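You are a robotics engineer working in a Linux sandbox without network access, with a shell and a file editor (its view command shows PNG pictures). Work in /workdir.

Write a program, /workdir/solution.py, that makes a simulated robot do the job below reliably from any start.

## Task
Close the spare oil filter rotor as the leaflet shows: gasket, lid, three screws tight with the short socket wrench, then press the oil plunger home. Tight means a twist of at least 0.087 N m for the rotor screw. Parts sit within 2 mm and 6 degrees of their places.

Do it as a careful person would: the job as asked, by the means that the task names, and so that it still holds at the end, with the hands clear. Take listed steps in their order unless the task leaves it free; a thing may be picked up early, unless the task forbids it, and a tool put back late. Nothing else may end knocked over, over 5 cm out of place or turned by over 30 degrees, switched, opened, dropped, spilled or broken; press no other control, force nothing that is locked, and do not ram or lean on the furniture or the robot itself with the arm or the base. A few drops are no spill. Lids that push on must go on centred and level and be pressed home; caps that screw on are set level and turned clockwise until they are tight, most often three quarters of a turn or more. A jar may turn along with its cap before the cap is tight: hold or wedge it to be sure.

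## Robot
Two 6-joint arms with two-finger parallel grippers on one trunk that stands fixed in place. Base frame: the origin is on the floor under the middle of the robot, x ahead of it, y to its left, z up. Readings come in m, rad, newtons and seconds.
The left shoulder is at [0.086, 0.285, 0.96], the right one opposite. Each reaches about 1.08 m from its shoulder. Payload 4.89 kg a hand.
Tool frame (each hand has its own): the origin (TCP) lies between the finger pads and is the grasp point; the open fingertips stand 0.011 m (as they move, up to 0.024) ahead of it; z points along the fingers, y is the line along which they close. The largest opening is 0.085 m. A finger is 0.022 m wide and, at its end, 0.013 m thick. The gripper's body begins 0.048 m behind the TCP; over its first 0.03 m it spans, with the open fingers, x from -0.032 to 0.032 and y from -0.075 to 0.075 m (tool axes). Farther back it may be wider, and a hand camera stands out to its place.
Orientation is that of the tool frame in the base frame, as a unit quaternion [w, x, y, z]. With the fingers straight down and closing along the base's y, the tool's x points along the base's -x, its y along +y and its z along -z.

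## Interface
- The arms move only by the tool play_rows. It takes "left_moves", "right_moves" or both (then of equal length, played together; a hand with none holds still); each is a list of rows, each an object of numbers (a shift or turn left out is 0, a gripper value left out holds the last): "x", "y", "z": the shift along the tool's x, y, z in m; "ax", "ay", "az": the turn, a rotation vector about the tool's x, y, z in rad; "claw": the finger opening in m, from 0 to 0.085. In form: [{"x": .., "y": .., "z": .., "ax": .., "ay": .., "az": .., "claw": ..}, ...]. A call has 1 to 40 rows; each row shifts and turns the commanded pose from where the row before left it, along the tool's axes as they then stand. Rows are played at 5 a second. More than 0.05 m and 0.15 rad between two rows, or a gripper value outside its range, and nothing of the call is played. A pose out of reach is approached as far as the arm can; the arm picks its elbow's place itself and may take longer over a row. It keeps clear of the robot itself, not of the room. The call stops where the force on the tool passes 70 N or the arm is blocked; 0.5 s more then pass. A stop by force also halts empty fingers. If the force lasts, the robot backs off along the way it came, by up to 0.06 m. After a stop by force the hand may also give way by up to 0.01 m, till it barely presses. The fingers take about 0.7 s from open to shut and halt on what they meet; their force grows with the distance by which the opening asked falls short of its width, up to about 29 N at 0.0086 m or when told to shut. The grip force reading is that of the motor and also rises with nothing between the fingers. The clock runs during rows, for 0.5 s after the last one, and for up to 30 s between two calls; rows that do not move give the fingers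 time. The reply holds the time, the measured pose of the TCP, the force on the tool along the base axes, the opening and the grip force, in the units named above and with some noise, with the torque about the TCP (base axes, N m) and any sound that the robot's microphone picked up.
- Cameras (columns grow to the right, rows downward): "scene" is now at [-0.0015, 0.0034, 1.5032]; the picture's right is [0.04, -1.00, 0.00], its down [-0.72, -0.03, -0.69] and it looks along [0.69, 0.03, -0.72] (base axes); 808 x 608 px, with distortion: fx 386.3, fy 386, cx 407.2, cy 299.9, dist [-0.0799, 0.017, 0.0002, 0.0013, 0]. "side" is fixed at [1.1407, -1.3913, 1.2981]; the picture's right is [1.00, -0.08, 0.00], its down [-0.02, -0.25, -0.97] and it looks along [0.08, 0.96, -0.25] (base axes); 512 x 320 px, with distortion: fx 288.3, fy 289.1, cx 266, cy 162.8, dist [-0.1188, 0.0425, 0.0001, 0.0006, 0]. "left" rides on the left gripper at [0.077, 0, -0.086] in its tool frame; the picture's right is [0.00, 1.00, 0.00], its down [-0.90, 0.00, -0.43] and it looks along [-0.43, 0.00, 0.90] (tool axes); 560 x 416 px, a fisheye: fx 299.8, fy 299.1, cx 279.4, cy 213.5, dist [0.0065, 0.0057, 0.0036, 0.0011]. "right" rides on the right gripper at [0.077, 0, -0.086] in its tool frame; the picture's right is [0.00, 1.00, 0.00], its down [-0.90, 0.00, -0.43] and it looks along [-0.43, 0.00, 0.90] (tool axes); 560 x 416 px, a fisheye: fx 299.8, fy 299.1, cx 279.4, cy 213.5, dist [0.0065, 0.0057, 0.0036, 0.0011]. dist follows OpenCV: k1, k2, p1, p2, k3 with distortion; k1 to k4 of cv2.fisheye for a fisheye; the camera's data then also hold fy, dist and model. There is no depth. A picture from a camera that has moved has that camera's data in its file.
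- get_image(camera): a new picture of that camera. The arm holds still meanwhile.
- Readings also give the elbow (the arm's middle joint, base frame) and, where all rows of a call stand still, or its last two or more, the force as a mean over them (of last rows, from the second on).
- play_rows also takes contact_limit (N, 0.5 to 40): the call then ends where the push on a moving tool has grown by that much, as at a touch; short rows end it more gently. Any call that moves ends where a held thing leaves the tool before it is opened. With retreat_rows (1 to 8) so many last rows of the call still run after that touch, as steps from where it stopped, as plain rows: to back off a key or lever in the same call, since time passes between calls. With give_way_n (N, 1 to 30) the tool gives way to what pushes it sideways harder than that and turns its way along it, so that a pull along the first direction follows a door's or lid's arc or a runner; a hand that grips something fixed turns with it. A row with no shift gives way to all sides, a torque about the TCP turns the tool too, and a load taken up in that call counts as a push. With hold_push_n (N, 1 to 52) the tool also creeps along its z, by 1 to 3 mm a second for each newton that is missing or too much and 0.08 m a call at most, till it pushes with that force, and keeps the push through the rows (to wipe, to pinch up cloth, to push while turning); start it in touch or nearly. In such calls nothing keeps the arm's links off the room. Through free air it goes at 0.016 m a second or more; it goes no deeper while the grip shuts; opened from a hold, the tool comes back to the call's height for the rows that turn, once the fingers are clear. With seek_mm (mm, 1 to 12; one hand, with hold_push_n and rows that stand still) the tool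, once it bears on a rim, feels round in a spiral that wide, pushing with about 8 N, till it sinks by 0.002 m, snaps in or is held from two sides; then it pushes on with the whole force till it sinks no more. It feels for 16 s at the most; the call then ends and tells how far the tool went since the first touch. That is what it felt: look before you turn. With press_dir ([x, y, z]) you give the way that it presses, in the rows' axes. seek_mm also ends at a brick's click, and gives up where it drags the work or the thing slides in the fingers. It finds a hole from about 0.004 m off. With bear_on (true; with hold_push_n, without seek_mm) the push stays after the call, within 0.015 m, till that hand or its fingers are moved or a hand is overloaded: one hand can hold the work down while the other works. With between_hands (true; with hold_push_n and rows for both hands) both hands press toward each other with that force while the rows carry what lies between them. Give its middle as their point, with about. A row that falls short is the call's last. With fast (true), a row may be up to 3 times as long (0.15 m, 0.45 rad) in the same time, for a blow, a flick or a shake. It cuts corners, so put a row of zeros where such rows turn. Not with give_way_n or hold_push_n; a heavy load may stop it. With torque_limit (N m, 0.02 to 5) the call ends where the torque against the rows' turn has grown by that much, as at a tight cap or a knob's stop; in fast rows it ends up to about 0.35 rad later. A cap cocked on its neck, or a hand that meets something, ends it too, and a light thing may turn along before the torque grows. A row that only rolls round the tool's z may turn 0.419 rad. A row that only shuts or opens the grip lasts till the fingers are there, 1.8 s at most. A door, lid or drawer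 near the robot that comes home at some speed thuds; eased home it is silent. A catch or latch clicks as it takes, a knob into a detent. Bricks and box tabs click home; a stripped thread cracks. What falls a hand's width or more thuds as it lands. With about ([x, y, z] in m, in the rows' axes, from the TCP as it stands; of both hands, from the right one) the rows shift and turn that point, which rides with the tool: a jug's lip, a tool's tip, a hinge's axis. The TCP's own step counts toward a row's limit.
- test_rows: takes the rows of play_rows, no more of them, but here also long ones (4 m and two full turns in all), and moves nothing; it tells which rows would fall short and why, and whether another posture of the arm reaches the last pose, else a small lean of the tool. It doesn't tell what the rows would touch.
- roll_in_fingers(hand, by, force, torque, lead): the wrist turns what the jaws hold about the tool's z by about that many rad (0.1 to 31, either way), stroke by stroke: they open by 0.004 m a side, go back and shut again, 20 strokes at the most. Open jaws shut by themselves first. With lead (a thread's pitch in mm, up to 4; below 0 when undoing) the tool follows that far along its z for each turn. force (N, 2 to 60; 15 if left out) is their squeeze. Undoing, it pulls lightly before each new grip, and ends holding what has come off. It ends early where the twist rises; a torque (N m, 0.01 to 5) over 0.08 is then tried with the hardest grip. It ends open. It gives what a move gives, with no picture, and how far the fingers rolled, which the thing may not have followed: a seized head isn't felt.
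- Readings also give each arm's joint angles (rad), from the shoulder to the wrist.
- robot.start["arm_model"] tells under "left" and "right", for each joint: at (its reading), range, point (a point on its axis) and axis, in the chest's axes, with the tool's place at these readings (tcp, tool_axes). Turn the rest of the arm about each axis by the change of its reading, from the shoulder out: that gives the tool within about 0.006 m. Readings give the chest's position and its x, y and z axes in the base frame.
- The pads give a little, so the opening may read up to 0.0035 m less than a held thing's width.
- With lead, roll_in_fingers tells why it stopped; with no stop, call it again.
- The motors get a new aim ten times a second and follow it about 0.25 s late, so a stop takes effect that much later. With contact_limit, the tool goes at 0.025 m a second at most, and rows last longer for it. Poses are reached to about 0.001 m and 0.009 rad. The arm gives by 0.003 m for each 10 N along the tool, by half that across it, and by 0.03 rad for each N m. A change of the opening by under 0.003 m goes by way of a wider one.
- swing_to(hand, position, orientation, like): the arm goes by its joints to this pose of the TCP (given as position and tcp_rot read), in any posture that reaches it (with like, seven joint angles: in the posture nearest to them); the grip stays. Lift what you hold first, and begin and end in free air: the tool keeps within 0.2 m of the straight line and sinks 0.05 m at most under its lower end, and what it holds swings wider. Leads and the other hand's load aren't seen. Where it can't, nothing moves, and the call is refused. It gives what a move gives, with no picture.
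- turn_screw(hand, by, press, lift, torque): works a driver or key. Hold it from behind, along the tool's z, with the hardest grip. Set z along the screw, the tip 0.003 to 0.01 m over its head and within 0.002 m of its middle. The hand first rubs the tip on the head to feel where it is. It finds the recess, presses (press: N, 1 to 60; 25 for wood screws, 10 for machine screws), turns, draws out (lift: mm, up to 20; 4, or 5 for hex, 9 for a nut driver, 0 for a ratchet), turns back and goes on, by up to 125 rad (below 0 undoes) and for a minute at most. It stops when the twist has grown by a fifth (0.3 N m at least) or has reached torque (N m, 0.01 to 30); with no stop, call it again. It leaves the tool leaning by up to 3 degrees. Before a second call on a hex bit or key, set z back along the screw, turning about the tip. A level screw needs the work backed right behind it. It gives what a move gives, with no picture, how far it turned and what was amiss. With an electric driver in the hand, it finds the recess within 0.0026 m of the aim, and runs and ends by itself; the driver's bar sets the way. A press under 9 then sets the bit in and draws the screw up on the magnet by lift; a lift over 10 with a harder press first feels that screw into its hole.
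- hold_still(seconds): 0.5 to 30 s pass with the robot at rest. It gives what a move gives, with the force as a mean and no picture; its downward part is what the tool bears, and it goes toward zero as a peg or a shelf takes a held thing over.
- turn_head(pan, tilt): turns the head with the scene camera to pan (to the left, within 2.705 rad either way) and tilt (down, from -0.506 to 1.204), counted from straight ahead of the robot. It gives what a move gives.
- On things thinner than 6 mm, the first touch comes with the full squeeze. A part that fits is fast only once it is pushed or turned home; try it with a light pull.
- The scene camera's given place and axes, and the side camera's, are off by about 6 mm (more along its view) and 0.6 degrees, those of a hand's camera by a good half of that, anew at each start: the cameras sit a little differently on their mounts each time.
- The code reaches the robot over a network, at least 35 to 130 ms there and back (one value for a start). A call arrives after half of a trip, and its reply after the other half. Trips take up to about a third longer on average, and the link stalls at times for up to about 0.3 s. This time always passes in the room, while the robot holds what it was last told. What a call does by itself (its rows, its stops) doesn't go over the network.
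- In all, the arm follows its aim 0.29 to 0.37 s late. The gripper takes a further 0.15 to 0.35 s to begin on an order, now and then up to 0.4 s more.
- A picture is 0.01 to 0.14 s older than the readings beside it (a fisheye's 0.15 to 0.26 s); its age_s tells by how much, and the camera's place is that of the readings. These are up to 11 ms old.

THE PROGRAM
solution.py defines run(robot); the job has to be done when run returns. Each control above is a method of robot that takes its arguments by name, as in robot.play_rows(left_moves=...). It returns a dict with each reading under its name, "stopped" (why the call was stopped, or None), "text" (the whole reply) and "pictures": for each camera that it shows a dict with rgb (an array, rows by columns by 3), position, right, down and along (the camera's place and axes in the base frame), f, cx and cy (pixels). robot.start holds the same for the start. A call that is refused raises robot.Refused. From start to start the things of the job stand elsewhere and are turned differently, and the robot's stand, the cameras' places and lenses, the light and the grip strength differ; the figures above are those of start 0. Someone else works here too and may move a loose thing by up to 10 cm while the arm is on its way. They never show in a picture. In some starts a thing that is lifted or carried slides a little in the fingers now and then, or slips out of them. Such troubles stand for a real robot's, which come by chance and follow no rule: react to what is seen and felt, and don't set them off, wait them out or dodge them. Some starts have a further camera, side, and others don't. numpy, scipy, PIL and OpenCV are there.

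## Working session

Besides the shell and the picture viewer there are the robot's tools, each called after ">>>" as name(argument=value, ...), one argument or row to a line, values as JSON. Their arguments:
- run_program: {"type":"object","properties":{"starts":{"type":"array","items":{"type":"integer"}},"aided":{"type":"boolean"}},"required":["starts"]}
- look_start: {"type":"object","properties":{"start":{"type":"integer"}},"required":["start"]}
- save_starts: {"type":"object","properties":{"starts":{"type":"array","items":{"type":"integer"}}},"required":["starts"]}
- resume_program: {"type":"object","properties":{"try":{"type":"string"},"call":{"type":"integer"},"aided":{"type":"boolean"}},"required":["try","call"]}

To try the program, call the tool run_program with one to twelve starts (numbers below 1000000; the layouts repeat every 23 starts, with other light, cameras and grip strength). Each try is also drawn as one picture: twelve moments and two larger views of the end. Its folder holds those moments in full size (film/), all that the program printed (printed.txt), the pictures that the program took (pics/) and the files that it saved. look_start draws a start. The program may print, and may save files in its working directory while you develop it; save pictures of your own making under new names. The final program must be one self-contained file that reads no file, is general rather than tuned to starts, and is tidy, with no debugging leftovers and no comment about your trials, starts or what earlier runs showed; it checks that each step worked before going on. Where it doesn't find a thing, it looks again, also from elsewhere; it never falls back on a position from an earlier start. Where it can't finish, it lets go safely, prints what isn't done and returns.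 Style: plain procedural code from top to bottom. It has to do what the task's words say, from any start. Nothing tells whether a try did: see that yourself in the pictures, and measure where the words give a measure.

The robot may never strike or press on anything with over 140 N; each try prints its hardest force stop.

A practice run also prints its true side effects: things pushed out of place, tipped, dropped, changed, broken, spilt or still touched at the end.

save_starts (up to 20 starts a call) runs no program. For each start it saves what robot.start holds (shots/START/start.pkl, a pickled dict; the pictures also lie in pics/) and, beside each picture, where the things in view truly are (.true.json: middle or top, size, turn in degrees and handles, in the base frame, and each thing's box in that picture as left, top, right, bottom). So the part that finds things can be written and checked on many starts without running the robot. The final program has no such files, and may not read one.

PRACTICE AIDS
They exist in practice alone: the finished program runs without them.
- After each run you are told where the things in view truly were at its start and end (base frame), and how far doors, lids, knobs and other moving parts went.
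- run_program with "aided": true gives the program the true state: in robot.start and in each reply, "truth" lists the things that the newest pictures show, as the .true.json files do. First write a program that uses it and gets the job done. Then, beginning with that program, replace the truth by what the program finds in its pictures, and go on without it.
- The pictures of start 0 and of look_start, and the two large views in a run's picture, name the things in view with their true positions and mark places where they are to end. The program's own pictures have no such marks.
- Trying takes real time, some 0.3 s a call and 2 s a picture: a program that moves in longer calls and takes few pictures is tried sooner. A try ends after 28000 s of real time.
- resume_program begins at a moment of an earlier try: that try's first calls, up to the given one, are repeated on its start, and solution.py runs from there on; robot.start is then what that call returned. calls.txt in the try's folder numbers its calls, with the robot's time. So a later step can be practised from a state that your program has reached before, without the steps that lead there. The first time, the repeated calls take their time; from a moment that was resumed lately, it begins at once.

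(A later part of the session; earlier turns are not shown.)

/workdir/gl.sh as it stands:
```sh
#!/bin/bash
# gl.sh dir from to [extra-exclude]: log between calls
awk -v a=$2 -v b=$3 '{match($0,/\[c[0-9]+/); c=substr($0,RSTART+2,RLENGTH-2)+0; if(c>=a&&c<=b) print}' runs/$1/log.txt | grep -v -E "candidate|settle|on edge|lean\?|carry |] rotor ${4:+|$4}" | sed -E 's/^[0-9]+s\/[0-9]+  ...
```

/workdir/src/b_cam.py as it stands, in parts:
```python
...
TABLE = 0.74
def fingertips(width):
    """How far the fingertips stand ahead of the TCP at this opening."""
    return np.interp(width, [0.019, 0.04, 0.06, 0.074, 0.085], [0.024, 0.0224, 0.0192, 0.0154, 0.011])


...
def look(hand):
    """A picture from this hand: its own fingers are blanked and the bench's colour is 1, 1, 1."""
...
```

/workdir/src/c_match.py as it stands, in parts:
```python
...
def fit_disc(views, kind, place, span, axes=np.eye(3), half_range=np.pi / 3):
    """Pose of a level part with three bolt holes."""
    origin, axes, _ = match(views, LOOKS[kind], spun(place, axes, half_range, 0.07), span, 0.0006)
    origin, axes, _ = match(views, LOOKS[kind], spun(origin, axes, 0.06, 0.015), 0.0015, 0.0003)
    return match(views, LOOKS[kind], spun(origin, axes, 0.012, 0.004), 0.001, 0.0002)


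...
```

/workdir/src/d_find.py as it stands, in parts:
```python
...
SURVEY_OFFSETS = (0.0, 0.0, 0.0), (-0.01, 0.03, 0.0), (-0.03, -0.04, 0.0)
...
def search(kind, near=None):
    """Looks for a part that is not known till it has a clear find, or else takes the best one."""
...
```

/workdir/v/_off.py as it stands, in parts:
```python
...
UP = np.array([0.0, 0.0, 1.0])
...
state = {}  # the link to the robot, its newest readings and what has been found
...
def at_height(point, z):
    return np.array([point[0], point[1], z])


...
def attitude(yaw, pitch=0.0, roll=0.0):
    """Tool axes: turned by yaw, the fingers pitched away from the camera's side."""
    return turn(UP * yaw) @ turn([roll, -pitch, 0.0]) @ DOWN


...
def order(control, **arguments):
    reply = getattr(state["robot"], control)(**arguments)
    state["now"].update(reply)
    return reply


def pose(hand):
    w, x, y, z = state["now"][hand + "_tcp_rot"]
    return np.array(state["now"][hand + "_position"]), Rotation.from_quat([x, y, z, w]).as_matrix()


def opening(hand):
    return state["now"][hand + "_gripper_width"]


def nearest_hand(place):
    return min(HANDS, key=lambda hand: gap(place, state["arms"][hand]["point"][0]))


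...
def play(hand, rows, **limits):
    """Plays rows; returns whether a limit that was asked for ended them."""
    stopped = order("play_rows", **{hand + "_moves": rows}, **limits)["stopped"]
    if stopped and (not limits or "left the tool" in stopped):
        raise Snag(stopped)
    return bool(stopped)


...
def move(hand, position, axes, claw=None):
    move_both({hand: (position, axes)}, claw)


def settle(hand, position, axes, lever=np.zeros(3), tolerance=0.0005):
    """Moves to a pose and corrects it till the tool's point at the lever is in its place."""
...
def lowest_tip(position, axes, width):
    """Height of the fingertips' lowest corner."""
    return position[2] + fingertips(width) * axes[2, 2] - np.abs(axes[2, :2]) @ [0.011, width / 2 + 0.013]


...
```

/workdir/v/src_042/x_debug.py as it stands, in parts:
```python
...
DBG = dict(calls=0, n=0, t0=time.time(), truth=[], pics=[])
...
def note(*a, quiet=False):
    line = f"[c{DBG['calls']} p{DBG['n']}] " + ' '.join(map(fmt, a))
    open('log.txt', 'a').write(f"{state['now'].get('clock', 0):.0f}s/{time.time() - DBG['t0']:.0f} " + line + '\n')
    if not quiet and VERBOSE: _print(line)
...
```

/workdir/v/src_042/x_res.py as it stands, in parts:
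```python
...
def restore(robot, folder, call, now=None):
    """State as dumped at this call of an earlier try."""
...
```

```bash
cd /workdir; cat runs/041*/log.txt | grep -E " (touch|pushed|shut|lifted|snag) " | grep -v stopped| sed -E 's/^[0-9]+s\/[0-9]+ //' | cut -c1-120; for s in 203 204 208 211; do echo == $s; grep -E "shut gasket" runs/043_start$s/log.txt | sed -E 's/^[0-9]+s\/[0-9]+ //' | awk '{printf "%s %s %s | ", $1, $5, $6}'; echo; done; ./gl.sh 043_start207 126 181 | head -30
```

```text
[c164 p4] shut gasket 72.9 [0.21,0.19,-0.41]
[c187 p8] shut gasket 72.8 [0.24,-0.02,-0.01]
[c213 p13] a touch -0.3352 79.5 [0.6,0.4,-0.1]
[c219 p13] a shut 2.0972 71.3 [-1.5,-0.2,0.3] 0.0
[c221 p14] a lifted 71.3 [([0.77, 0.04, 0.741], 0)]
[c230 p15] b touch -0.1921 78.9 [0.3,-0.1,-0.8]
[c231 p15] b pushed -0.3921 [0.1,-0.2,2.7]
[c232 p15] b shut -0.1702 73.1 [-0.2,0.4,2.7] 11.0
[c234 p16] b lifted 73.1 [([0.77, 0.041, 0.752], 0)]
[c245 p17] c touch -0.2763 79.2 [0.2,-0.2,0.5]
[c246 p17] c pushed -0.1452 [-3.4,0.9,9.3]
[c247 p17] c shut -0.243 73.2 [-5.0,-0.1,8.9] 8.6
[c249 p18] c lifted 73.2 [([0.77, 0.041, 0.748], 0)]
[c259 p19] j touch 0.4805 26.8 [0.5,0.0,-0.2]
[c261 p19] j shut 0.4355 17.6 [0.1,-0.1,1.6] 0.3
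[c263 p20] j lifted 17.6 [([0.771, 0.041, 0.741], 0)]
[c273 p21] k touch 0.288 26.1 [-0.2,0.2,-0.6]
[c274 p21] k pushed 0.3168 [-0.3,1.1,7.0]
[c275 p21] k shut 0.4447 17.2 [-0.5,0.3,8.2] 3.6
[c277 p22] k lifted 16.2 [([0.771, 0.04, 0.741], 0)]
[c289 p23] d touch -0.1505 79.2 [0.9,0.1,0.4]
[c290 p23] d pushed -0.2223 [-0.2,0.6,2.4]
[c291 p23] d shut -0.4798 72.8 [-1.7,-1.3,3.5] 1.6
[c293 p24] d lifted 72.8 [([0.771, 0.04, 0.751], 0)]
[c303 p25] e touch 0.3584 25.6 [-0.5,-0.2,-0.3]
[c304 p25] e pushed 0.3305 [-0.6,1.0,2.4]
[c305 p25] e shut 0.1293 18.5 [0.4,-1.6,2.3] 0.2
[c307 p26] e lifted 18.5 [([0.772, 0.042, 0.741], 0)]
[c316 p27] f touch 0.252 25.9 [1.2,0.3,-0.7]
[c317 p27] f pushed 0.2083 [-4.2,1.2,13.3]
[c318 p27] f shut 0.9063 0.0 [-3.9,1.4,16.4] 29.3
[c320 p28] f lifted 0.0 [([0.769, 0.04, 0.741], 0)]
[c331 p29] g touch 0.0973 25.7 [-0.3,1.0,-0.1]
[c332 p29] g pushed 0.0458 [-0.9,0.3,4.3]
[c333 p29] g shut 0.1691 15.6 [-1.0,0.9,3.8] 0.0
[c335 p30] g lifted 15.6 [([0.769, 0.04, 0.741], 0)]
[c344 p31] h touch -0.2662 78.9 [-0.3,-0.5,0.3]
[c345 p31] h pushed -0.4264 [-6.1,0.4,25.1]
[c346 p31] h shut 0.9438 62.4 [-1.6,-3.9,31.3] 17.6
[c348 p32] h lifted 61.8 [([0.769, 0.047, 0.741], 0)]
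[c360 p33] i touch -0.31 79.4 [-0.7,1.1,0.1]
[c361 p33] i pushed -0.3936 [-5.5,0.0,11.0]
[c362 p33] i shut -0.2044 72.2 [-3.3,-1.2,12.9] 22.3
[c364 p34] i lifted 72.2 [([0.771, 0.047, 0.746], 0)]
== 203
[c57 73.8 [-0.16,0.21,-0.6] | [c119 70.6 [-1.11,-0.61,-2.29] | [c138 71.4 [0.06,-0.62,-2.2] | [c164 70.7 [0.25,0.13,-2.3] | [c187 71.7 [0.03,2.73,-9.19] | [c288 70.7 [-0.39,-0.11,-2.2] | [c425 71.3 [0.49,-0.41,-2.1] | [c500 71.2 [-0.24,-0.19,-2.0] | [c575 70.4 [-0.33,0.0,-2.4] | [c645 70.8 [0.1,0.01,-2.3] | [c714 70.0 [-0.55,-0.42,-2.6] | [c783 71.3 [-0.02,0.26,-1.9] | [c924 71.5 [-0.04,0.17,-1.8] | 
== 204
[c58 73.7 [-0.34,0.42,-0.3] | [c84 73.5 [0.23,0.23,-0.07] | [c161 73.5 [1.16,-0.27,0.19] | [c186 70.5 [-0.8,-0.22,-2.4] | [c206 71.6 [-0.57,-0.09,-1.8] | [c230 71.3 [-0.04,-0.35,-2.2] | [c254 70.8 [-0.93,-0.53,-2.1] | [c273 70.8 [-0.33,-0.17,-2.2] | [c292 70.9 [-0.19,-0.28,-2.2] | [c352 70.7 [-0.24,-0.96,-2.3] | [c555 71.2 [-0.52,-0.26,-2.1] | [c717 70.3 [-0.17,-0.13,-2.5] | [c738 70.7 [-0.79,-0.5,-2.31] | [c760 71.2 [-0.16,-0.01,-2.2] | [c828 70.8 [-0.04,-0.45,-2.6] | [c847 72.9 [-0.37,-0.2,-1.0] | [c913 72.5 [-0.21,0.36,-1.2] | [c937 71.5 [0.09,-0.15,-1.8] | [c962 70.1 [0.38,0.23,-2.5] | [c1040 70.5 [0.38,0.08,-2.4] | 
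== 208
[c56 74.2 [-0.01,0.35,-0.5] | [c82 71.2 [0.13,-0.03,-2.2] | [c109 70.4 [-0.69,-0.32,-2.3] | [c131 71.4 [0.03,0.88,-1.49] | [c156 69.4 [0.04,-0.23,-2.5] | [c175 71.1 [-1.18,-0.23,-2.3] | [c243 67.6 [-0.55,0.17,-3.4] | [c285 71.0 [-0.32,-0.34,-2.4] | [c306 70.1 [0.23,0.83,-2.51] | [c368 69.6 [0.25,0.14,-2.6] | [c428 70.2 [-0.4,-0.12,-2.6] | [c480 70.3 [-0.45,0.11,-2.2] | [c540 71.1 [-0.58,-0.42,-1.8] | [c605 71.1 [-0.6,0.26,-1.6] | [c666 68.7 [-0.21,-0.54,-3.1] | [c846 71.2 [0.22,0.1,-1.8] | [c912 71.9 [-0.05,0.44,-1.8] | 
== 211
[c56 73.9 [-0.44,0.05,-0.1] | [c79 70.5 [-0.16,0.13,-2.2] | [c98 71.5 [-0.49,-0.2,-1.7] | [c123 71.6 [-0.71,-0.07,-1.9] | [c147 71.4 [-0.38,0.08,-2.0] | [c173 71.5 [-0.07,0.12,-1.9] | [c198 71.5 [0.09,-0.05,-1.6] | [c224 71.1 [-0.01,0.26,-1.6] | [c250 71.3 [-1.12,0.3,-1.6] | [c274 71.2 [-0.18,-0.4,-2.3] | [c298 71.6 [-0.72,-0.62,-2.0] | [c322 70.7 [-0.37,-0.03,-2.3] | [c341 71.2 [-0.56,0.25,-1.9] | [c368 70.4 [0.59,0.26,-2.3] | [c391 71.9 [-0.38,0.03,-1.8] | [c416 70.5 [-0.36,0.7,-2.4] | [c436 71.3 [0.11,0.64,-1.6] | [c460 71.5 [0.01,0.76,-1.6] | [c485 70.8 [0.1,0.67,-1.9] | [c545 69.9 [-0.52,0.12,-2.8] | [c743 71.4 [0.24,0.31,-2.3] | [c819 71.3 [-0.19,-0.14,-2.2] | 
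[c127 p36] still_there gasket [0.7,-0.72] 0.25
[c127 p36] check gasket before [1.42,1.88,6.25] tilt 10 yaw 6.0 97.5 [0.716,0.143,0.747]
[c133 p36] shut gasket 73.8 [-0.94,0.1,-0.4]
[c134 p36] stop row 3 (left hand): the held thing left the tool
[c134 p36] SNAG fit_gasket stopped in row 3 (left hand): the held thing left the tool
[c149 p39] search gasket [0.7137,0.1435,0.74] [0.0,0.0,1.0] 0.521 False
[c149 p39] check gasket found [1.29,1.47,6.25] tilt 10 yaw 6.0 96.8 [0.715,0.145,0.747]
[c149 p39] plan gasket left fit room 4.2 tool [-0.12,0.99,0.0] [0.0,0.0,-1.0]
[c152 p40] still_there gasket [0.78,-0.88] 0.24
[c152 p40] check gasket before [1.29,1.86,6.25] tilt 10 yaw 6.0 96.2 [0.715,0.145,0.747]
[c161 p40] shut gasket 73.8 [-0.64,0.93,-0.4]
[c165 p41] in hand gasket [-0.15,-0.88,-0.0] 2.6929 0.199
[c165 p41] check gasket in hand [0.18,2.13,7.15] tilt 11 yaw 31.0 122.9 [0.733,0.071,0.825]
[c171 p42] laid gasket [-1.92,-0.68] 0.59 0.59
[c171 p42] check gasket laid [1.04,1.09,0.25] tilt 1 yaw 31.0 0.6 [0.733,0.07,0.793]
[c173 p42] stop row 14 (left hand): touch
[c176 p43] laid gasket [-0.2,-0.18] 0.42 0.6
[c176 p43] check gasket laid [1.32,0.59,0.25] tilt 0 yaw 30.0 0.4 [0.735,0.07,0.793]
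[c176 p43] check gasket set [1.32,0.59,0.25] tilt 0 yaw 30.0 0.4 [0.735,0.07,0.793]
[c176 p43] done fit_gasket
[c176 p43] plan lid left fit room 37.7 tool [-0.96,-0.28,0.0] [0.0,0.0,-1.0]
[c180 p44] still_there lid [0.41,0.68] 0.64
[c180 p44] check lid before [0.96,0.72,0.25] tilt 0 yaw -74.0 15.8 [0.83,0.254,0.752]
```

```bash
cd /workdir; for s in 208 211; do grep -B1 "shut gasket" runs/043_start$s/log.txt | sed -E 's/^[0-9]+s\/[0-9]+ //' | grep -v '^--' | paste - - | cut -c1-140 | head -8; done; grep -B3 -E " (b|c|d|i) touch" runs/041*/log.txt | grep settle; ls runs/043_start208 | head -30 | tr '\n' ' '; sed -n 76,84p runs/043_start208/calls.txt | cut -c1-250; ./gl.sh 043_start206 0 130 | head -20
```

```text
[c55 p22] settle 0 [0.35,-0.04,-0.3] [-1.34,1.48,1.99]	[c56 p22] shut gasket 74.2 [-0.01,0.35,-0.5]
[c80 p26] settle 1 [0.04,-0.3,-0.3] [4.25,1.39,-4.25]	[c82 p26] shut gasket 71.2 [0.13,-0.03,-2.2]
[c107 p30] settle 3 [-0.57,0.61,0.3] [0.29,1.98,-4.25]	[c109 p30] shut gasket 70.4 [-0.69,-0.32,-2.3]
[c129 p34] settle 3 [0.58,-0.44,0.5] [-1.09,6.23,-6.51]	[c131 p34] shut gasket 71.4 [0.03,0.88,-1.49]
[c154 p38] settle 1 [0.62,0.35,-0.2] [2.15,-7.96,-0.84]	[c156 p38] shut gasket 69.4 [0.04,-0.23,-2.5]
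[c173 p42] settle 0 [-0.36,-0.22,0.1] [-1.98,0.29,5.64]	[c175 p42] shut gasket 71.1 [-1.18,-0.23,-2.3]
[c241 p54] settle 0 [-0.48,-0.41,0.3] [7.63,-3.12,0.51]	[c243 p54] shut gasket 67.6 [-0.55,0.17,-3.4]
[c283 p62] settle 0 [0.25,-0.25,0.1] [4.37,-0.94,-3.42]	[c285 p62] shut gasket 71.0 [-0.32,-0.34,-2.4]
[c55 p22] settle 0 [-0.02,0.44,0.0] [2.83,-0.12,3.69]	[c56 p22] shut gasket 73.9 [-0.44,0.05,-0.1]
[c77 p26] settle 0 [0.38,-0.4,0.1] [-2.28,5.55,2.67]	[c79 p26] shut gasket 70.5 [-0.16,0.13,-2.2]
[c96 p30] settle 0 [0.08,-0.18,0.1] [4.39,-0.86,-1.39]	[c98 p30] shut gasket 71.5 [-0.49,-0.2,-1.7]
[c121 p34] settle 1 [0.09,0.51,-0.2] [-0.51,-7.19,-8.19]	[c123 p34] shut gasket 71.6 [-0.71,-0.07,-1.9]
[c145 p38] settle 0 [0.14,0.45,0.1] [-1.23,-1.58,-3.19]	[c147 p38] shut gasket 71.4 [-0.38,0.08,-2.0]
[c171 p42] settle 2 [-0.31,-0.63,0.4] [-1.4,1.43,3.8]	[c173 p42] shut gasket 71.5 [-0.07,0.12,-1.9]
[c196 p46] settle 1 [0.24,0.01,-0.4] [2.83,-0.03,4.46]	[c198 p46] shut gasket 71.5 [0.09,-0.05,-1.6]
[c222 p50] settle 2 [0.24,-0.09,-0.2] [0.02,2.83,-0.45]	[c224 p50] shut gasket 71.1 [-0.01,0.26,-1.6]
424s/237 [c228 p15] settle 0 [-0.4,-0.36,0.3] [-0.16,4.0,1.96]
445s/261 [c243 p17] settle 2 [0.1,0.19,-0.3] [1.84,4.08,1.96]
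504s/331 [c287 p23] settle 3 [0.42,-0.06,0.26] [-1.25,-0.01,6.64]
610s/459 [c358 p33] settle 3 [-0.22,-0.19,0.76] [-3.79,-0.11,-1.93]
calls.txt film film.png log.txt pics pics.pkl printed.txt solution.py state_0000_study_bench.z state_0049_fit_gasket.z state_0064_fit_gasket.z state_0089_fit_gasket.z state_0138_fit_gasket.z state_0182_fit_gasket.z state_0204_fit_gasket.z state_0226_fit_gasket.z state_0268_fit_gasket.z state_0547_fit_gasket.z state_0614_fit_gasket.z state_0731_fit_gasket.z state_0795_fit_gasket.z state_0853_fit_gasket.z state_0919_fit_gasket.z state_0985_fit_gasket.z state_1039_fit_gasket.z 76 134.7 s get_image
77 135.9 s play_rows
78 139.0 s play_rows
79 140.1 s play_rows
80 141.1 s play_rows
81 142.9 s play_rows
82 145.5 s play_rows
83 147.2 s play_rows
84 148.8 s hold_still
[c0 p0] MODE {'handle': False, 'steep': False, 'band': False, 'flat': False} {'gasket': 2, 'lid': 1, 'screw': 2, 'plunger': 1, 'wrench': 0}
[c39 p18] calibrate 41 0.3847
[c67 p27] SNAG study_bench the wrench was not found 
[c111 p45] calibrate 40 0.3225
[c121 p48] done study_bench
[c121 p48] plan gasket left fit room 8.6 tool [0.09,1.0,0.0] [0.0,0.0,-1.0]
[c124 p49] still_there gasket [-1.69,0.01] 0.56
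[c124 p49] check gasket before [-1.12,0.49,0.25] tilt 0 yaw -65.0 24.9 [0.675,0.08,0.753]
[c128 p49] shut gasket 73.9 [-0.01,-0.01,-0.3]
```

```bash
cd /workdir; cat > src/x_e8.py <<'E'


def experiment(robot):
    restore(robot, '043_start208', 64); state['held'] = {}; state['survey offsets'] = itertools.cycle(SURVEY_OFFSETS)
    c = search('gasket', state['last seen']['gasket'])['origin']; hand = nearest_hand(c)
    def truth():
        return [(t['centre'][2], t['tilt']) for t in DBG['truth'] if t['name'] == 'rotor gasket']
    F = lambda: np.array(state['now'][hand + '_wrist_force'])[2]
    def tips():
        p, R = pose(hand); w = opening(hand)
        return np.array([p[2] + fingertips(w) * R[2, 2] + s * R[2, 1] * (w / 2 + 0.003) - abs(R[2, 0]) * 0.011 - TABLE for s in (1, -1)]) * 1e3
    V = [(0, 3, 0.080, 0.0705), (0, 8, 0.080, 0.0705), (0, 8, 0.078, 0.0725), (0, 15, 0.078, 0.072), (0.35, 3, 0.079, 0.072), (0.35, 8, 0.079, 0.071), (0.15, 8, 0.079, 0.071), (0.35, 15, 0.079, 0.069)]
    for rep, yaw in enumerate((-0.27, 0.08, -0.5)):
      for pitch, push, wide, claw in V:
        name = str((pitch, push, wide, claw))
        R = attitude(yaw)
        move(hand, at_height(c, 0.80), R, claw=0.085)
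        c, _, fit = fit_disc([look(hand)], 'gasket', c, 0.012)
        R = attitude(yaw, pitch); width = 0.074
        p = c - R[:, 2] * fingertips(width)
        p = p + UP * (TABLE - lowest_tip(p, R, width))
        if pitch: p = p + R[:, 0] * 0.009 * np.sign(R[2, 0]) * np.array([1, 1, 0])
        move(hand, p + 0.012 * UP, R, claw=wide); settle(hand, p, R)
        t0 = tips()
        play(hand, [{}] * 8, hold_push_n=push); t1, f1, w1 = tips(), F(), opening(hand)
        try: play(hand, [{'claw': claw}] + [{}] * 6, hold_push_n=push)
        except Snag as s: pass
        t2, f2, w2, g2 = tips(), F(), opening(hand), state['now'][hand + '_grasp_force']
        here, R = pose(hand); lost = False
        try: move(hand, here + 0.015 * UP, R)
        except Snag as s: lost = True
        look(hand); note('TRY', name, t0, 'pushed', t1, round(f1, 1), round(w1 * 1e3, 1), 'shut', t2, round(f2, 1), round(w2 * 1e3, 1), g2, 'lost' * lost, str(truth()))
        try: move(hand, here + 0.001 * UP, R)
        except Snag as s: pass
        order('play_rows', **{hand + '_moves': [{'claw': 0.082}]}); move(hand, here + 0.03 * UP, R)
E
./build.sh dev src/x_res.py src/x_e8.py
```

```text
2011 solution.py
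```

>>> resume_program(
  try="043_start208",
  call=64,
  aided=true,
)

```text
start 208: the program ran to its end; ended at 489 s after 301 calls; force stops 0; side effects: none; picture: runs/044_start208/film.png
truly, at the start (base frame, m): rotor gasket middle [0.725, 0.23, 0.753], turned -65.0 degrees; rotor lid middle [0.837, 0.197, 0.752], turned 107.0 degrees; rotor screw middle [0.722, -0.229, 0.748], turned -81.0 degrees; oil plunger middle [0.802, -0.216, 0.751], turned -108.0 degrees; short socket wrench middle [0.85, -0.13, 0.807], turned 0.0 degrees
truly, at the end (base frame, m): rotor gasket middle [0.792, 0.271, 0.741], turned -71.0 degrees; rotor lid middle [0.841, 0.192, 0.752], turned 105.0 degrees; rotor screw middle [0.722, -0.229, 0.748], turned -81.0 degrees; rotor screw middle [0.674, 0.038, 0.748], turned 143.0 degrees; rotor screw middle [0.674, 0.155, 0.748], turned -30.0 degrees; oil plunger middle [0.802, -0.216, 0.751], turned -108.0 degrees; wing nut middle [0.785, -0.52, 0.851], turned -90.0 degrees; air cleaner cover middle [0.785, -0.52, 0.814], turned -90.0 degrees; oil filter leaflet middle [1.026, 0.07, 0.873], turned -90.0 degrees; clogged air filter middle [0.84, -0.355, 0.775], turned -90.0 degrees; short socket wrench middle [0.85, -0.13, 0.807], turned 0.0 degrees; red scrap tray middle [0.785, -0.705, 0.756], turned -90.0 degrees; air cleaner leaflet middle [1.026, -0.52, 0.873], turned -90.0 degrees
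0 snags
```

```bash
cd /workdir; grep TRY runs/044*/log.txt | sed -E 's/^[0-9]+s\/[0-9]+ \[c[0-9]+ p[0-9]+\] TRY //'
```

```text
(0, 3, 0.08, 0.0705) [3.08,2.74] pushed [-0.08,-0.08] 3.2 80.3 shut [0.74,0.56] 3.6 71.3 1.6 lost [(0.741, 0)]
(0, 8, 0.08, 0.0705) [2.37,2.35] pushed [-0.04,0.16] 6.0 80.7 shut [0.08,0.22] 6.7 71.7 3.7 lost [(0.741, 0)]
(0, 8, 0.078, 0.0725) [1.84,1.79] pushed [-0.05,-0.07] 7.7 79.4 shut [0.81,0.9] 8.6 70.4 4.9 lost [(0.741, 0)]
(0, 15, 0.078, 0.072) [1.79,1.31] pushed [-0.13,-0.28] 16.4 79.8 shut [0.74,0.76] 6.7 70.2 2.4  [(0.741, 0)]
(0.35, 3, 0.079, 0.072) [2.03,2.4] pushed [-0.22,-0.21] 4.1 79.1 shut [-0.22,-0.21] 3.1 72.5 1.6  [(0.754, 0)]
(0.35, 8, 0.079, 0.071) [2.22,1.96] pushed [-0.13,-0.07] 6.9 80.2 shut [-0.17,-0.13] 11.3 72.8 7.3  [(0.751, 0)]
(0.15, 8, 0.079, 0.071) [2.18,2.48] pushed [-0.42,-0.28] 7.7 79.7 shut [-0.29,-0.36] 1.2 72.1 6.4  [(0.741, 0)]
(0.35, 15, 0.079, 0.069) [1.67,1.52] pushed [-0.37,-0.39] 13.5 79.8 shut [-0.07,-0.04] 17.1 72.1 15.8  [(0.748, 0)]
(0, 3, 0.08, 0.0705) [1.88,2.24] pushed [-0.35,-0.34] 2.9 80.0 shut [0.64,0.96] 1.9 71.2 2.2 lost [(0.741, 0)]
(0, 8, 0.08, 0.0705) [2.16,2.52] pushed [-0.09,0.09] 8.3 81.3 shut [-0.2,0.11] 8.4 72.0 6.7 lost [(0.741, 0)]
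(0, 8, 0.078, 0.0725) [1.47,1.81] pushed [-0.49,-0.31] 6.8 78.6 shut [0.1,0.59] 7.9 70.5 7.0 lost [(0.741, 0)]
(0, 15, 0.078, 0.072) [2.48,2.15] pushed [-0.29,-0.11] 10.3 79.1 shut [0.57,0.89] 4.9 70.2 4.5  [(0.741, 0)]
(0.35, 3, 0.079, 0.072) [1.63,1.8] pushed [-0.11,-0.13] 3.9 79.6 shut [-0.39,-0.4] 4.7 72.6 0.9  [(0.754, 0)]
(0.35, 8, 0.079, 0.071) [1.5,1.65] pushed [-0.4,-0.39] 5.4 79.7 shut [-0.1,-0.1] 8.5 73.1 4.0  [(0.752, 0)]
(0.15, 8, 0.079, 0.071) [1.33,2.2] pushed [-0.08,0.07] 7.0 80.2 shut [0.16,0.15] 0.9 72.6 6.3  [(0.741, 0)]
(0.35, 15, 0.079, 0.069) [2.64,2.26] pushed [-0.14,-0.26] 13.7 80.0 shut [-0.26,-0.22] 15.3 72.2 15.1  [(0.748, 0)]
(0, 3, 0.08, 0.0705) [2.85,2.77] pushed [-0.03,0.06] 3.0 80.9 shut [0.96,1.04] 2.4 71.2 1.3  [(0.741, 0)]
(0, 8, 0.08, 0.0705) [1.78,2.03] pushed [-0.15,-0.07] 5.9 81.1 shut [0.62,0.73] 7.6 70.7 4.1 lost [(0.741, 0)]
(0, 8, 0.078, 0.0725) [0.89,1.21] pushed [-0.18,-0.18] 8.6 78.8 shut [0.68,0.64] 0.1 73.2 0.0  [(0.741, 0)]
(0, 15, 0.078, 0.072) [1.0,1.25] pushed [-0.16,-0.16] 15.2 79.1 shut [0.5,0.26] 15.3 73.7 6.7 lost [(0.741, 0)]
(0.35, 3, 0.079, 0.072) [2.57,2.63] pushed [-0.26,-0.2] 4.0 79.6 shut [-0.27,-0.29] 4.8 73.5 2.7  [(0.754, 0)]
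(0.35, 8, 0.079, 0.071) [2.22,2.11] pushed [-0.22,-0.27] 6.9 79.6 shut [-0.26,-0.24] 7.4 73.3 7.0 lost [(0.741, 0)]
(0.15, 8, 0.079, 0.071) [2.33,2.01] pushed [-0.05,-0.0] 8.3 79.7 shut [-0.39,-0.35] 7.0 72.9 6.6  [(0.751, 0)]
(0.35, 15, 0.079, 0.069) [1.94,1.72] pushed [-0.41,-0.39] 13.3 80.0 shut [-0.09,-0.05] 15.4 72.4 15.7  [(0.748, 0)]
```

```bash
cd /workdir; ./gl.sh 043_start207 176 300 "still_there" | grep -v "plan lid" | head -40; ./gl.sh 043_start206 200 560 "still_there|stop |check .* (before|set|inspected|laid|in hand)|plan " | head -70
```

```text
[c176 p43] laid gasket [-0.2,-0.18] 0.42 0.6
[c176 p43] check gasket laid [1.32,0.59,0.25] tilt 0 yaw 30.0 0.4 [0.735,0.07,0.793]
[c176 p43] check gasket set [1.32,0.59,0.25] tilt 0 yaw 30.0 0.4 [0.735,0.07,0.793]
[c176 p43] done fit_gasket
[c180 p44] check lid before [0.96,0.72,0.25] tilt 0 yaw -74.0 15.8 [0.83,0.254,0.752]
[c184 p44] shut lid 21.0 [-0.47,-0.01,0.09]
[c188 p44] INJECT lid at [0.7353,0.0705,0.8495] row 4 of 5 opening 0.0002
[c188 p44] SNAG fit_lid injected slip 
[c203 p47] search lid [0.7339,0.0693,0.79] [0.0,0.0,1.0] 0.6771 False
[c203 p47] check lid found [2.05,0.72,-1.75] tilt 0 yaw -90.0 0.0 [0.736,0.07,0.8]
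[c206 p48] check lid before [2.17,0.56,-1.75] tilt 0 yaw -90.0 0.3 [0.736,0.07,0.8]
[c211 p48] shut lid 20.6 [0.33,0.46,-0.0]
[c215 p49] in hand lid [0.65,-0.1,-0.0] -0.0573 0.487
[c215 p49] check lid in hand [2.52,0.7,-1.45] tilt 1 yaw -90.0 -0.3 [0.782,0.206,0.77]
[c216 p49] stop row 20 (left hand): touch
[c218 p49] set aside lid [0.78,0.206,0.74]
[c227 p52] search lid [0.7809,0.2043,0.74] [0.0,0.0,1.0] 0.7711 False
[c227 p52] check lid found [1.13,0.71,0.25] tilt 0 yaw -91.0 0.0 [0.782,0.205,0.752]
[c230 p53] laid gasket [-0.66,-0.15] -2.39 0.26
[c230 p53] check gasket laid [48.78,135.56,-51.75] tilt 0 yaw 30.0 -2.4 [0.782,0.205,0.741]
[c232 p53] stop row 15 (left hand): touch
[c235 p54] laid gasket [0.43,0.34] 0.19 0.21
[c235 p54] check gasket laid [47.69,135.07,-51.75] tilt 0 yaw 30.0 0.2 [0.782,0.205,0.741]
[c235 p54] SNAG fit_lid the gasket does not lie on the rotor 
[c281 p71] truth [(array([0.782, 0.205, 0.741]), 0, 30.0)]
[c281 p71] QUIT lost gasket
[c281 p71] end
[c203 p62] laid gasket [-0.18,-0.13] 0.03 0.62
[c203 p62] done fit_gasket
[c213 p63] shut lid 20.5 [-0.66,0.27,-0.41]
[c215 p63] stop row 7 (left hand): the held thing left the tool
[c215 p63] SNAG fit_lid stopped in row 7 (left hand): the held thing left the tool
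[c239 p69] search lid [0.7673,0.0435,0.74] [0.0,0.0,1.0] 0.6512 False
[c239 p69] check lid found [-1.26,0.51,0.25] tilt 0 yaw 148.0 118.0 [0.766,0.044,0.752]
[c242 p70] laid gasket [-0.09,-0.12] -0.43 0.66
[c251 p71] shut lid 20.4 [-0.26,-0.68,-0.21]
[c254 p71] INJECT lid at [0.7668,0.0421,0.851] row 1 of 2 opening 0.0
[c254 p71] SNAG fit_lid injected slip 
[c269 p74] search lid [0.7663,0.0406,0.74] [0.0,0.0,1.0] 0.6626 False
[c269 p74] check lid found [-1.3,0.42,0.25] tilt 0 yaw 141.0 110.6 [0.765,0.041,0.752]
[c272 p75] laid gasket [-0.22,0.23] -0.2 0.67
[c280 p76] shut lid 20.4 [-0.35,-0.15,0.09]
[c284 p77] in hand lid [0.23,-0.78,0.0] -0.2865 0.32
[c288 p77] stop row 10 (left hand): touch
[c288 p77] touch lid [0.0,0.0] [-0.7,-0.67,-0.0]
[c291 p78] laid lid [-0.09,-0.38] 0.43 0.56
[c291 p78] done fit_lid
[c302 p79] shut screw 8.0 [-0.43,0.76,0.5]
[c304 p79] sound ['heard: thud']
[c306 p79] INJECT screw at [0.7298,-0.0833,0.8644] row 0 of 4 opening 0.0
[c306 p79] SNAG fit_screws injected slip 
[c321 p82] in hole? [1.81,0.15] 0.12 1.13
[c321 p82] in hole? [0.83,1.35] 0.18 1.12
[c321 p82] in hole? [-3.07,-0.87] 0.25 1.15
[c321 p82] check screw noted [-5.8,-0.44,-3.85] tilt 71 yaw -66.0 0.0 [0.651,-0.077,0.744]
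[c334 p86] search screw [0.6451,-0.0804,0.7424] [0.87,0.36,0.33] 0.8069 False
[c334 p86] check screw found [-1.0,0.57,-0.92] tilt 71 yaw -66.0 112.5 [0.651,-0.077,0.744]
[c343 p87] shut screw 4.3 [0.34,-0.94,-0.1]
[c350 p89] inspect screw [-1.07,0.01,-0.96] 0.2865 0.37
[c361 p89] shut screw 9.0 [0.0,0.36,0.73]
[c364 p89] shut screw 9.0 [-0.48,0.48,-0.31]
[c366 p89] handed over 0.008
[c367 p89] sound ['heard: thud']
[c369 p89] INJECT screw at [0.7469,0.0678,0.9684] row 0 of 11 opening 0.0
[c369 p89] SNAG fit_screws injected slip 
[c384 p92] in hole? [1.55,0.69] 0.12 1.12
[c384 p92] in hole? [1.83,0.27] 0.18 1.19
[c384 p92] in hole? [-2.95,-0.59] 0.24 1.16
[c384 p92] check lid noted [-0.65,0.84,0.25] tilt 0 yaw 150.0 0.2 [0.735,-0.08,0.8]
[c394 p93] shut screw 8.1 [0.29,0.59,-0.3]
[c402 p93] stop row 3 (right hand): it sank and bears again, or is held from two sides
[c402 p93] seek screw [-1.91,0.93,-0.62] 3 (right hand): it sank and bears again, or is held from two side
[c403 p93] stop row 4 (right hand): touch
[c406 p94] in hole? [-0.29,0.28] 0.38 0.64
[c406 p94] screw done
[c418 p95] shut screw 8.2 [-0.01,-0.61,-0.37]
[c424 p95] stop row 3 (right hand): it sank and bears again, or is held from two sides
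[c424 p95] seek screw [-0.68,0.12,-0.02] 3 (right hand): it sank and bears again, or is held from two side
[c425 p95] stop row 3 (right hand): touch
[c428 p96] in hole? [0.4,-0.11] 0.25 0.4
[c428 p96] SNAG fit_screws a screw does not stand in its hole 
[c442 p99] in hole? [0.25,-0.03] 0.39 0.36
[c442 p99] in hole? [0.39,-2.82] 0.22 1.14
[c442 p99] check screw noted [-0.86,0.15,0.15] tilt 0 yaw -120.0 0.0 [0.721,-0.056,0.8]
[c546 p137] search screw [0.7799,-0.0391,0.74] [0.0,0.0,1.0] 0.412 False
[c546 p137] check screw found [-16.94,-40.86,52.15] tilt 0 yaw -16.0 0.0 [0.763,-0.08,0.8]
```

```bash
cd /workdir; ./gl.sh 043_start206 545 940 "still_there|stop |check .* (before|set|inspected|laid|in hand)|plan " | head -24; echo; ./gl.sh 043_start209 90 980 "still_there|check .* (before|set|inspected|laid|in hand)|plan |stop row .*(touch|sank)" | head -80
```

```text
[c546 p137] search screw [0.7799,-0.0391,0.74] [0.0,0.0,1.0] 0.412 False
[c546 p137] check screw found [-16.94,-40.86,52.15] tilt 0 yaw -16.0 0.0 [0.763,-0.08,0.8]
[c663 p179] search screw [0.7811,-0.0384,0.74] [0.0,0.0,1.0] 0.4148 False
[c663 p179] check screw found [-18.13,-41.57,52.15] tilt 0 yaw -16.0 0.0 [0.763,-0.08,0.8]
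[c674 p180] shut screw 0.0 [1.0,-1.35,-1.02]
[c780 p218] search screw [0.7942,-0.0603,0.7424] [0.0,0.95,0.33] 0.3145 False
[c780 p218] check screw found [-31.17,-27.09,55.08] tilt 0 yaw -16.0 180.0 [0.763,-0.08,0.8]
[c888 p257] search screw [0.7811,-0.0368,0.74] [0.0,0.0,1.0] 0.3868 False
[c888 p257] check screw found [-18.1,-43.2,52.15] tilt 0 yaw -16.0 0.0 [0.763,-0.08,0.8]
[c896 p258] shut screw 0.1 [0.28,0.14,-1.4]
[c933 p272] QUIT time
[c933 p272] end

[c121 p39] search lid [0.7669,0.1917,0.74] [0.0,0.0,1.0] 0.6916 False
[c121 p39] check lid found [0.09,1.27,0.25] tilt 0 yaw -131.0 78.5 [0.767,0.193,0.752]
[c124 p40] laid gasket [0.06,-0.28] -0.07 0.67
[c133 p41] shut lid 20.8 [-0.16,0.15,-0.31]
[c137 p42] in hand lid [0.5,-0.82,0.0] -0.0573 0.439
[c140 p42] stop row 10 (left hand): touch
[c140 p42] touch lid [0.0,0.0] [-0.58,-0.42,0.5]
[c143 p43] laid lid [-0.23,-0.52] 0.39 0.62
[c143 p43] done fit_lid
[c151 p44] shut screw 8.1 [0.39,0.26,0.2]
[c157 p44] stop row 3 (left hand): it sank and bears again, or is held from two sides
[c157 p44] seek screw [0.85,0.09,0.01]  3 (left hand): it sank and bears again, or is held from two side
[c158 p44] stop row 3 (left hand): touch
[c161 p45] in hole? [-0.17,0.0] 0.72 0.85
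[c161 p45] screw done
[c171 p46] shut screw 8.2 [-0.4,-0.3,0.5]
[c176 p46] INJECT screw at [0.7218,0.0455,0.8496] row 0 of 1 opening 0.0
[c176 p46] SNAG fit_screws injected slip 
[c191 p49] in hole? [-0.71,-2.42] 0.22 0.78
[c191 p49] in hole? [2.7,-0.81] 0.15 1.17
[c191 p49] check screw noted [0.69,0.57,-0.42] tilt 64 yaw 147.0 120.0 [0.727,0.047,0.801]
[c200 p50] shut screw 11.3 [0.34,-0.09,0.04]
[c204 p50] stop row 19 (right hand): touch
[c206 p50] set aside screw [0.7266,-0.244,0.7424]
[c215 p53] search screw [0.7311,-0.2446,0.7424] [0.87,0.36,0.33] 0.5696 False
[c215 p53] check screw found [0.06,0.79,0.08] tilt 95 yaw 106.0 112.5 [0.738,-0.241,0.745]
[c226 p54] shut screw 4.2 [0.06,-0.59,-0.3]
[c233 p56] inspect screw [-0.29,-0.01,-3.6] 20.6265 0.53
[c241 p56] shut screw 8.0 [-0.42,-0.35,-0.15]
[c243 p56] handed over 0.008
[c249 p58] inspect screw [-0.78,0.0,0.48] -10.8289 0.21
[c252 p58] sound ['heard: thud']
[c254 p58] INJECT screw at [0.729,0.0242,0.8861] row 9 of 17 opening 0.0
[c254 p58] SNAG fit_screws injected slip 
[c269 p61] in hole? [0.31,-3.09] 0.18 1.21
[c269 p61] in hole? [2.43,-1.3] 0.16 1.18
[c269 p61] check screw noted [-0.13,0.53,-0.53] tilt 100 yaw -13.0 0.0 [0.722,-0.003,0.745]
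[c271 p61] stop row 5 (right hand): the force on the tool passed its limit at 80 N (the readings are from after the
[c271 p61] SNAG fit_screws stopped in row 5 (right hand): the force on the tool passed its limit at 80 N (the reading 
[c285 p64] in hole? [-1.03,-2.03] 0.17 1.17
[c285 p64] in hole? [2.51,-1.19] 0.16 1.21
[c287 p64] stop row 5 (right hand): the force on the tool passed its limit at 79 N (the readings are from after the
[c287 p64] SNAG fit_screws stopped in row 5 (right hand): the force on the tool passed its limit at 79 N (the reading 
[c301 p67] in hole? [-1.56,-1.39] 0.2 1.21
[c301 p67] in hole? [2.7,-0.72] 0.16 1.2
[c303 p67] stop row 5 (right hand): the force on the tool passed its limit at 70 N (the readings are from after the
[c303 p67] SNAG fit_screws stopped in row 5 (right hand): the force on the tool passed its limit at 70 N (the reading 
[c317 p70] in hole? [-1.4,-1.66] 0.17 1.2
[c317 p70] in hole? [2.54,-1.03] 0.14 1.19
[c380 p94] search screw [0.7641,-0.1304,0.74] [0.0,0.0,1.0] 0.5088 False
[c380 p94] check screw found [-0.14,0.4,0.15] tilt 0 yaw -147.0 0.0 [0.764,-0.13,0.748]
[c388 p95] shut screw 9.8 [0.22,-0.27,0.4]
[c392 p95] stop row 23 (right hand): touch
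[c394 p95] set aside screw [0.7417,-0.244,0.7469]
[c403 p98] search screw [0.7424,-0.2452,0.7469] [-0.98,0.0,-0.17] 0.616 False
[c403 p98] check screw found [0.38,0.18,-0.53] tilt 102 yaw -109.0 -90.0 [0.735,-0.245,0.745]
[c410 p99] shut screw 4.3 [0.21,0.21,-0.18]
[c417 p101] inspect screw [-0.39,-0.0,-0.13] 0.6302 0.44
[c425 p101] shut screw 9.3 [0.28,-0.0,-0.03]
[c428 p101] shut screw 8.1 [-0.45,0.37,0.47]
[c430 p101] handed over 0.0081
[c436 p103] inspect screw [0.29,0.01,-2.09] 40.3929 0.15
[c442 p103] stop row 3 (left hand): it sank and bears again, or is held from two sides
[c442 p103] seek screw [0.02,0.61,-0.02]  3 (left hand): it sank and bears again, or is held from two side
[c443 p103] stop row 4 (left hand): touch
[c446 p104] in hole? [-0.47,-0.35] 0.4 0.41
[c446 p104] screw done
[c455 p105] shut screw 0.3 [-0.23,-0.46,0.08]
[c498 p122] search screw [0.8017,-0.4524,0.7424] [-0.87,-0.36,0.33] 0.4636 False
[c498 p122] check screw found [-27.8,326.28,0.08] tilt 85 yaw -112.0 -67.5 [0.767,-0.129,0.745]
[c498 p122] SNAG fit_screws the screw is out of reach 
[c512 p125] in hole? [-2.35,0.52] 0.15 1.19
[c512 p125] check screw noted [-0.1,0.8,0.15] tilt 0 yaw 44.0 -15.0 [0.721,0.046,0.8]
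[c634 p169] search screw [0.8022,-0.4573,0.7424] [-0.95,0.0,0.33] 0.4858 False
[c634 p169] check screw found [-27.8,328.27,0.08] tilt 85 yaw -112.0 -90.0 [0.767,-0.129,0.745]
[c634 p169] SNAG fit_screws the screw is out of reach 
[c648 p172] in hole? [2.29,-0.42] 0.16 1.13
[c648 p172] check screw noted [-0.1,0.8,0.15] tilt 0 yaw 44.0 -15.0 [0.721,0.046,0.8]
[c770 p216] search screw [0.8017,-0.5805,0.7424] [-0.87,-0.36,0.33] 0.3914 False
[c770 p216] check screw found [-27.8,454.39,0.08] tilt 85 yaw -112.0 -67.5 [0.767,-0.129,0.745]
```

```bash
cd /workdir; ./gl.sh 043_start209 269 456 "in hole|stop row .*(touch|sank)" | awk '!/plan screw .* pass on/ || !s++' | cut -c1-140 | head -40; grep "force on the tool passed" runs/043_start209/log.txt | head -2; sed -n 269,273p runs/043_start209/calls.txt; cat t37.py | head -40
```

```text
[c269 p61] check screw noted [-0.13,0.53,-0.53] tilt 100 yaw -13.0 0.0 [0.722,-0.003,0.745]
[c269 p61] plan screw right fit room 11.8 tool [0.0,1.0,0.0] [0.0,0.0,-1.0]
[c269 p61] plan screw right set aside room 11.6 tool [-0.0,-1.0,-0.0] [0.0,-0.0,-1.0]
[c271 p61] stop row 5 (right hand): the force on the tool passed its limit at 80 N (the readings are from after the
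[c271 p61] SNAG fit_screws stopped in row 5 (right hand): the force on the tool passed its limit at 80 N (the reading 
[c285 p64] plan screw right fit room 11.8 tool [0.0,1.0,0.0] [0.0,0.0,-1.0]
[c285 p64] plan screw right set aside room 11.6 tool [-0.0,-1.0,-0.0] [0.0,-0.0,-1.0]
[c287 p64] stop row 5 (right hand): the force on the tool passed its limit at 79 N (the readings are from after the
[c287 p64] SNAG fit_screws stopped in row 5 (right hand): the force on the tool passed its limit at 79 N (the reading 
[c301 p67] plan screw right fit room 11.8 tool [0.0,1.0,0.0] [0.0,0.0,-1.0]
[c301 p67] plan screw right set aside room 11.6 tool [-0.0,-1.0,-0.0] [0.0,-0.0,-1.0]
[c303 p67] stop row 5 (right hand): the force on the tool passed its limit at 70 N (the readings are from after the
[c303 p67] SNAG fit_screws stopped in row 5 (right hand): the force on the tool passed its limit at 70 N (the reading 
[c317 p70] plan screw right fit room 11.8 tool [0.0,1.0,0.0] [0.0,0.0,-1.0]
[c317 p70] plan screw right set aside room 11.6 tool [-0.0,-1.0,-0.0] [0.0,-0.0,-1.0]
[c320 p71] still_there screw [3.33,3.77] 0.15
[c320 p71] check screw before [-33.67,393.81,0.15] tilt 0 yaw -147.0 0.0 [0.764,-0.13,0.748]
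[c380 p94] search screw [0.7641,-0.1304,0.74] [0.0,0.0,1.0] 0.5088 False
[c380 p94] check screw found [-0.14,0.4,0.15] tilt 0 yaw -147.0 0.0 [0.764,-0.13,0.748]
[c380 p94] plan screw right set aside room 11.6 tool [-0.0,-1.0,-0.0] [0.0,-0.0,-1.0]
[c380 p94] plan screw left fit room 5.2 tool [0.88,-0.0,0.48] [0.48,-0.0,-0.88]
[c383 p95] still_there screw [-0.1,-0.16] 0.7
[c383 p95] check screw before [-0.13,0.69,-0.53] tilt 100 yaw -13.0 0.0 [0.722,-0.003,0.745]
[c388 p95] shut screw 9.8 [0.22,-0.27,0.4]
[c388 p95] plan screw right pass on room 27.8 tool [-0.0,1.0,0.0] [0.0,-0.0,-1.0]
[c392 p95] stop row 23 (right hand): touch
[c394 p95] set aside screw [0.7417,-0.244,0.7469]
[c403 p98] search screw [0.7424,-0.2452,0.7469] [-0.98,0.0,-0.17] 0.616 False
[c403 p98] check screw found [0.38,0.18,-0.53] tilt 102 yaw -109.0 -90.0 [0.735,-0.245,0.745]
[c403 p98] plan screw left fit room 5.2 tool [0.88,-0.0,0.48] [0.48,-0.0,-0.88]
[c406 p99] still_there screw [0.26,0.0] 0.71
[c406 p99] check screw before [0.41,0.29,-0.53] tilt 102 yaw -109.0 -87.7 [0.735,-0.245,0.745]
[c410 p99] shut screw 4.3 [0.21,0.21,-0.18]
[c417 p101] inspect screw [-0.39,-0.0,-0.13] 0.6302 0.44
[c417 p101] check screw inspected [-0.47,0.79,-0.61] tilt 97 yaw -98.0 -89.9 [0.755,-0.03,0.919]
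[c425 p101] shut screw 9.3 [0.28,-0.0,-0.03]
[c428 p101] shut screw 8.1 [-0.45,0.37,0.47]
[c430 p101] handed over 0.0081
[c436 p103] inspect screw [0.29,0.01,-2.09] 40.3929 0.15
[c436 p103] check screw inspected [-5.49,-0.36,-0.01] tilt 45 yaw -2.0 -66.1 [0.754,-0.032,0.919]
474s/763 [c271 p61] stopped stopped in row 5 (right hand): the force on the tool passed its limit at 80 N (the readings are from after the
474s/763 [c271 p61] SNAG fit_screws stopped in row 5 (right hand): the force on the tool passed its limit at 80 N (the reading 
269 463.2 s get_image
270 472.2 s play_rows
271 473.8 s play_rows
272 475.3 s hold_still
273 476.6 s play_rows
from off import *
import zlib
g=build(*ALL,'h_run')
for n in ('note','check','snapshot','dump'): g[n]=lambda *a,**k: None
globals().update({k:v for k,v in g.items() if not k.startswith('__')})
def load(run,pat):
    setup(g,int(run.split('start')[1])); st=pickle.loads(zlib.decompress(open(sorted(glob.glob(f'runs/{run}/state_*{pat}*.z'))[-1],'rb').read())); state.update(st); return entries(run)
if __name__=='__main__':
    E=load('036_start91','tighten'); ims=[]
    for i in (186,187,188,189):
        v=view(g,E[i]); o=np.array([0.8797,-0.0032,0.7468]); z=unit(np.array([-0.88,0.47,0.0])); x=np.cross(z,UP)
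        P=o+lattice(np.arange(-0.015,0.015,0.00015),np.arange(-0.01,0.14,0.00015))@np.array([x,z])
        im=np.uint8(np.clip(np.nan_to_num(colours(v,P))**0.8*120,0,255)).copy()
        for k in range(0,14): cv2.line(im,(int((k*0.01+0.01)/0.00015),0),(int((k*0.01+0.01)/0.00015),15),(255,255,0),1)
        ims.append(im)
    a=np.vstack(ims)
    E=load('036_start96','fit_screws'); c=state['rotor'][0]; ims=[]
    for i in (60,61,62,10):
        v=view(g,E[i]); ims.append(cv2.resize(crop(g,v,at_height(c,0.77),70,3,[([(0,[rod(0.037,0.748,0.792)])],at_height(c,0),np.eye(3),(255,255,0))]),(400,400)))
    cv2.imwrite('v/sock.png',np.hstack([a,np.vstack([np.hstack(ims[:2]),np.hstack(ims[2:])])])[...,::-1])
```

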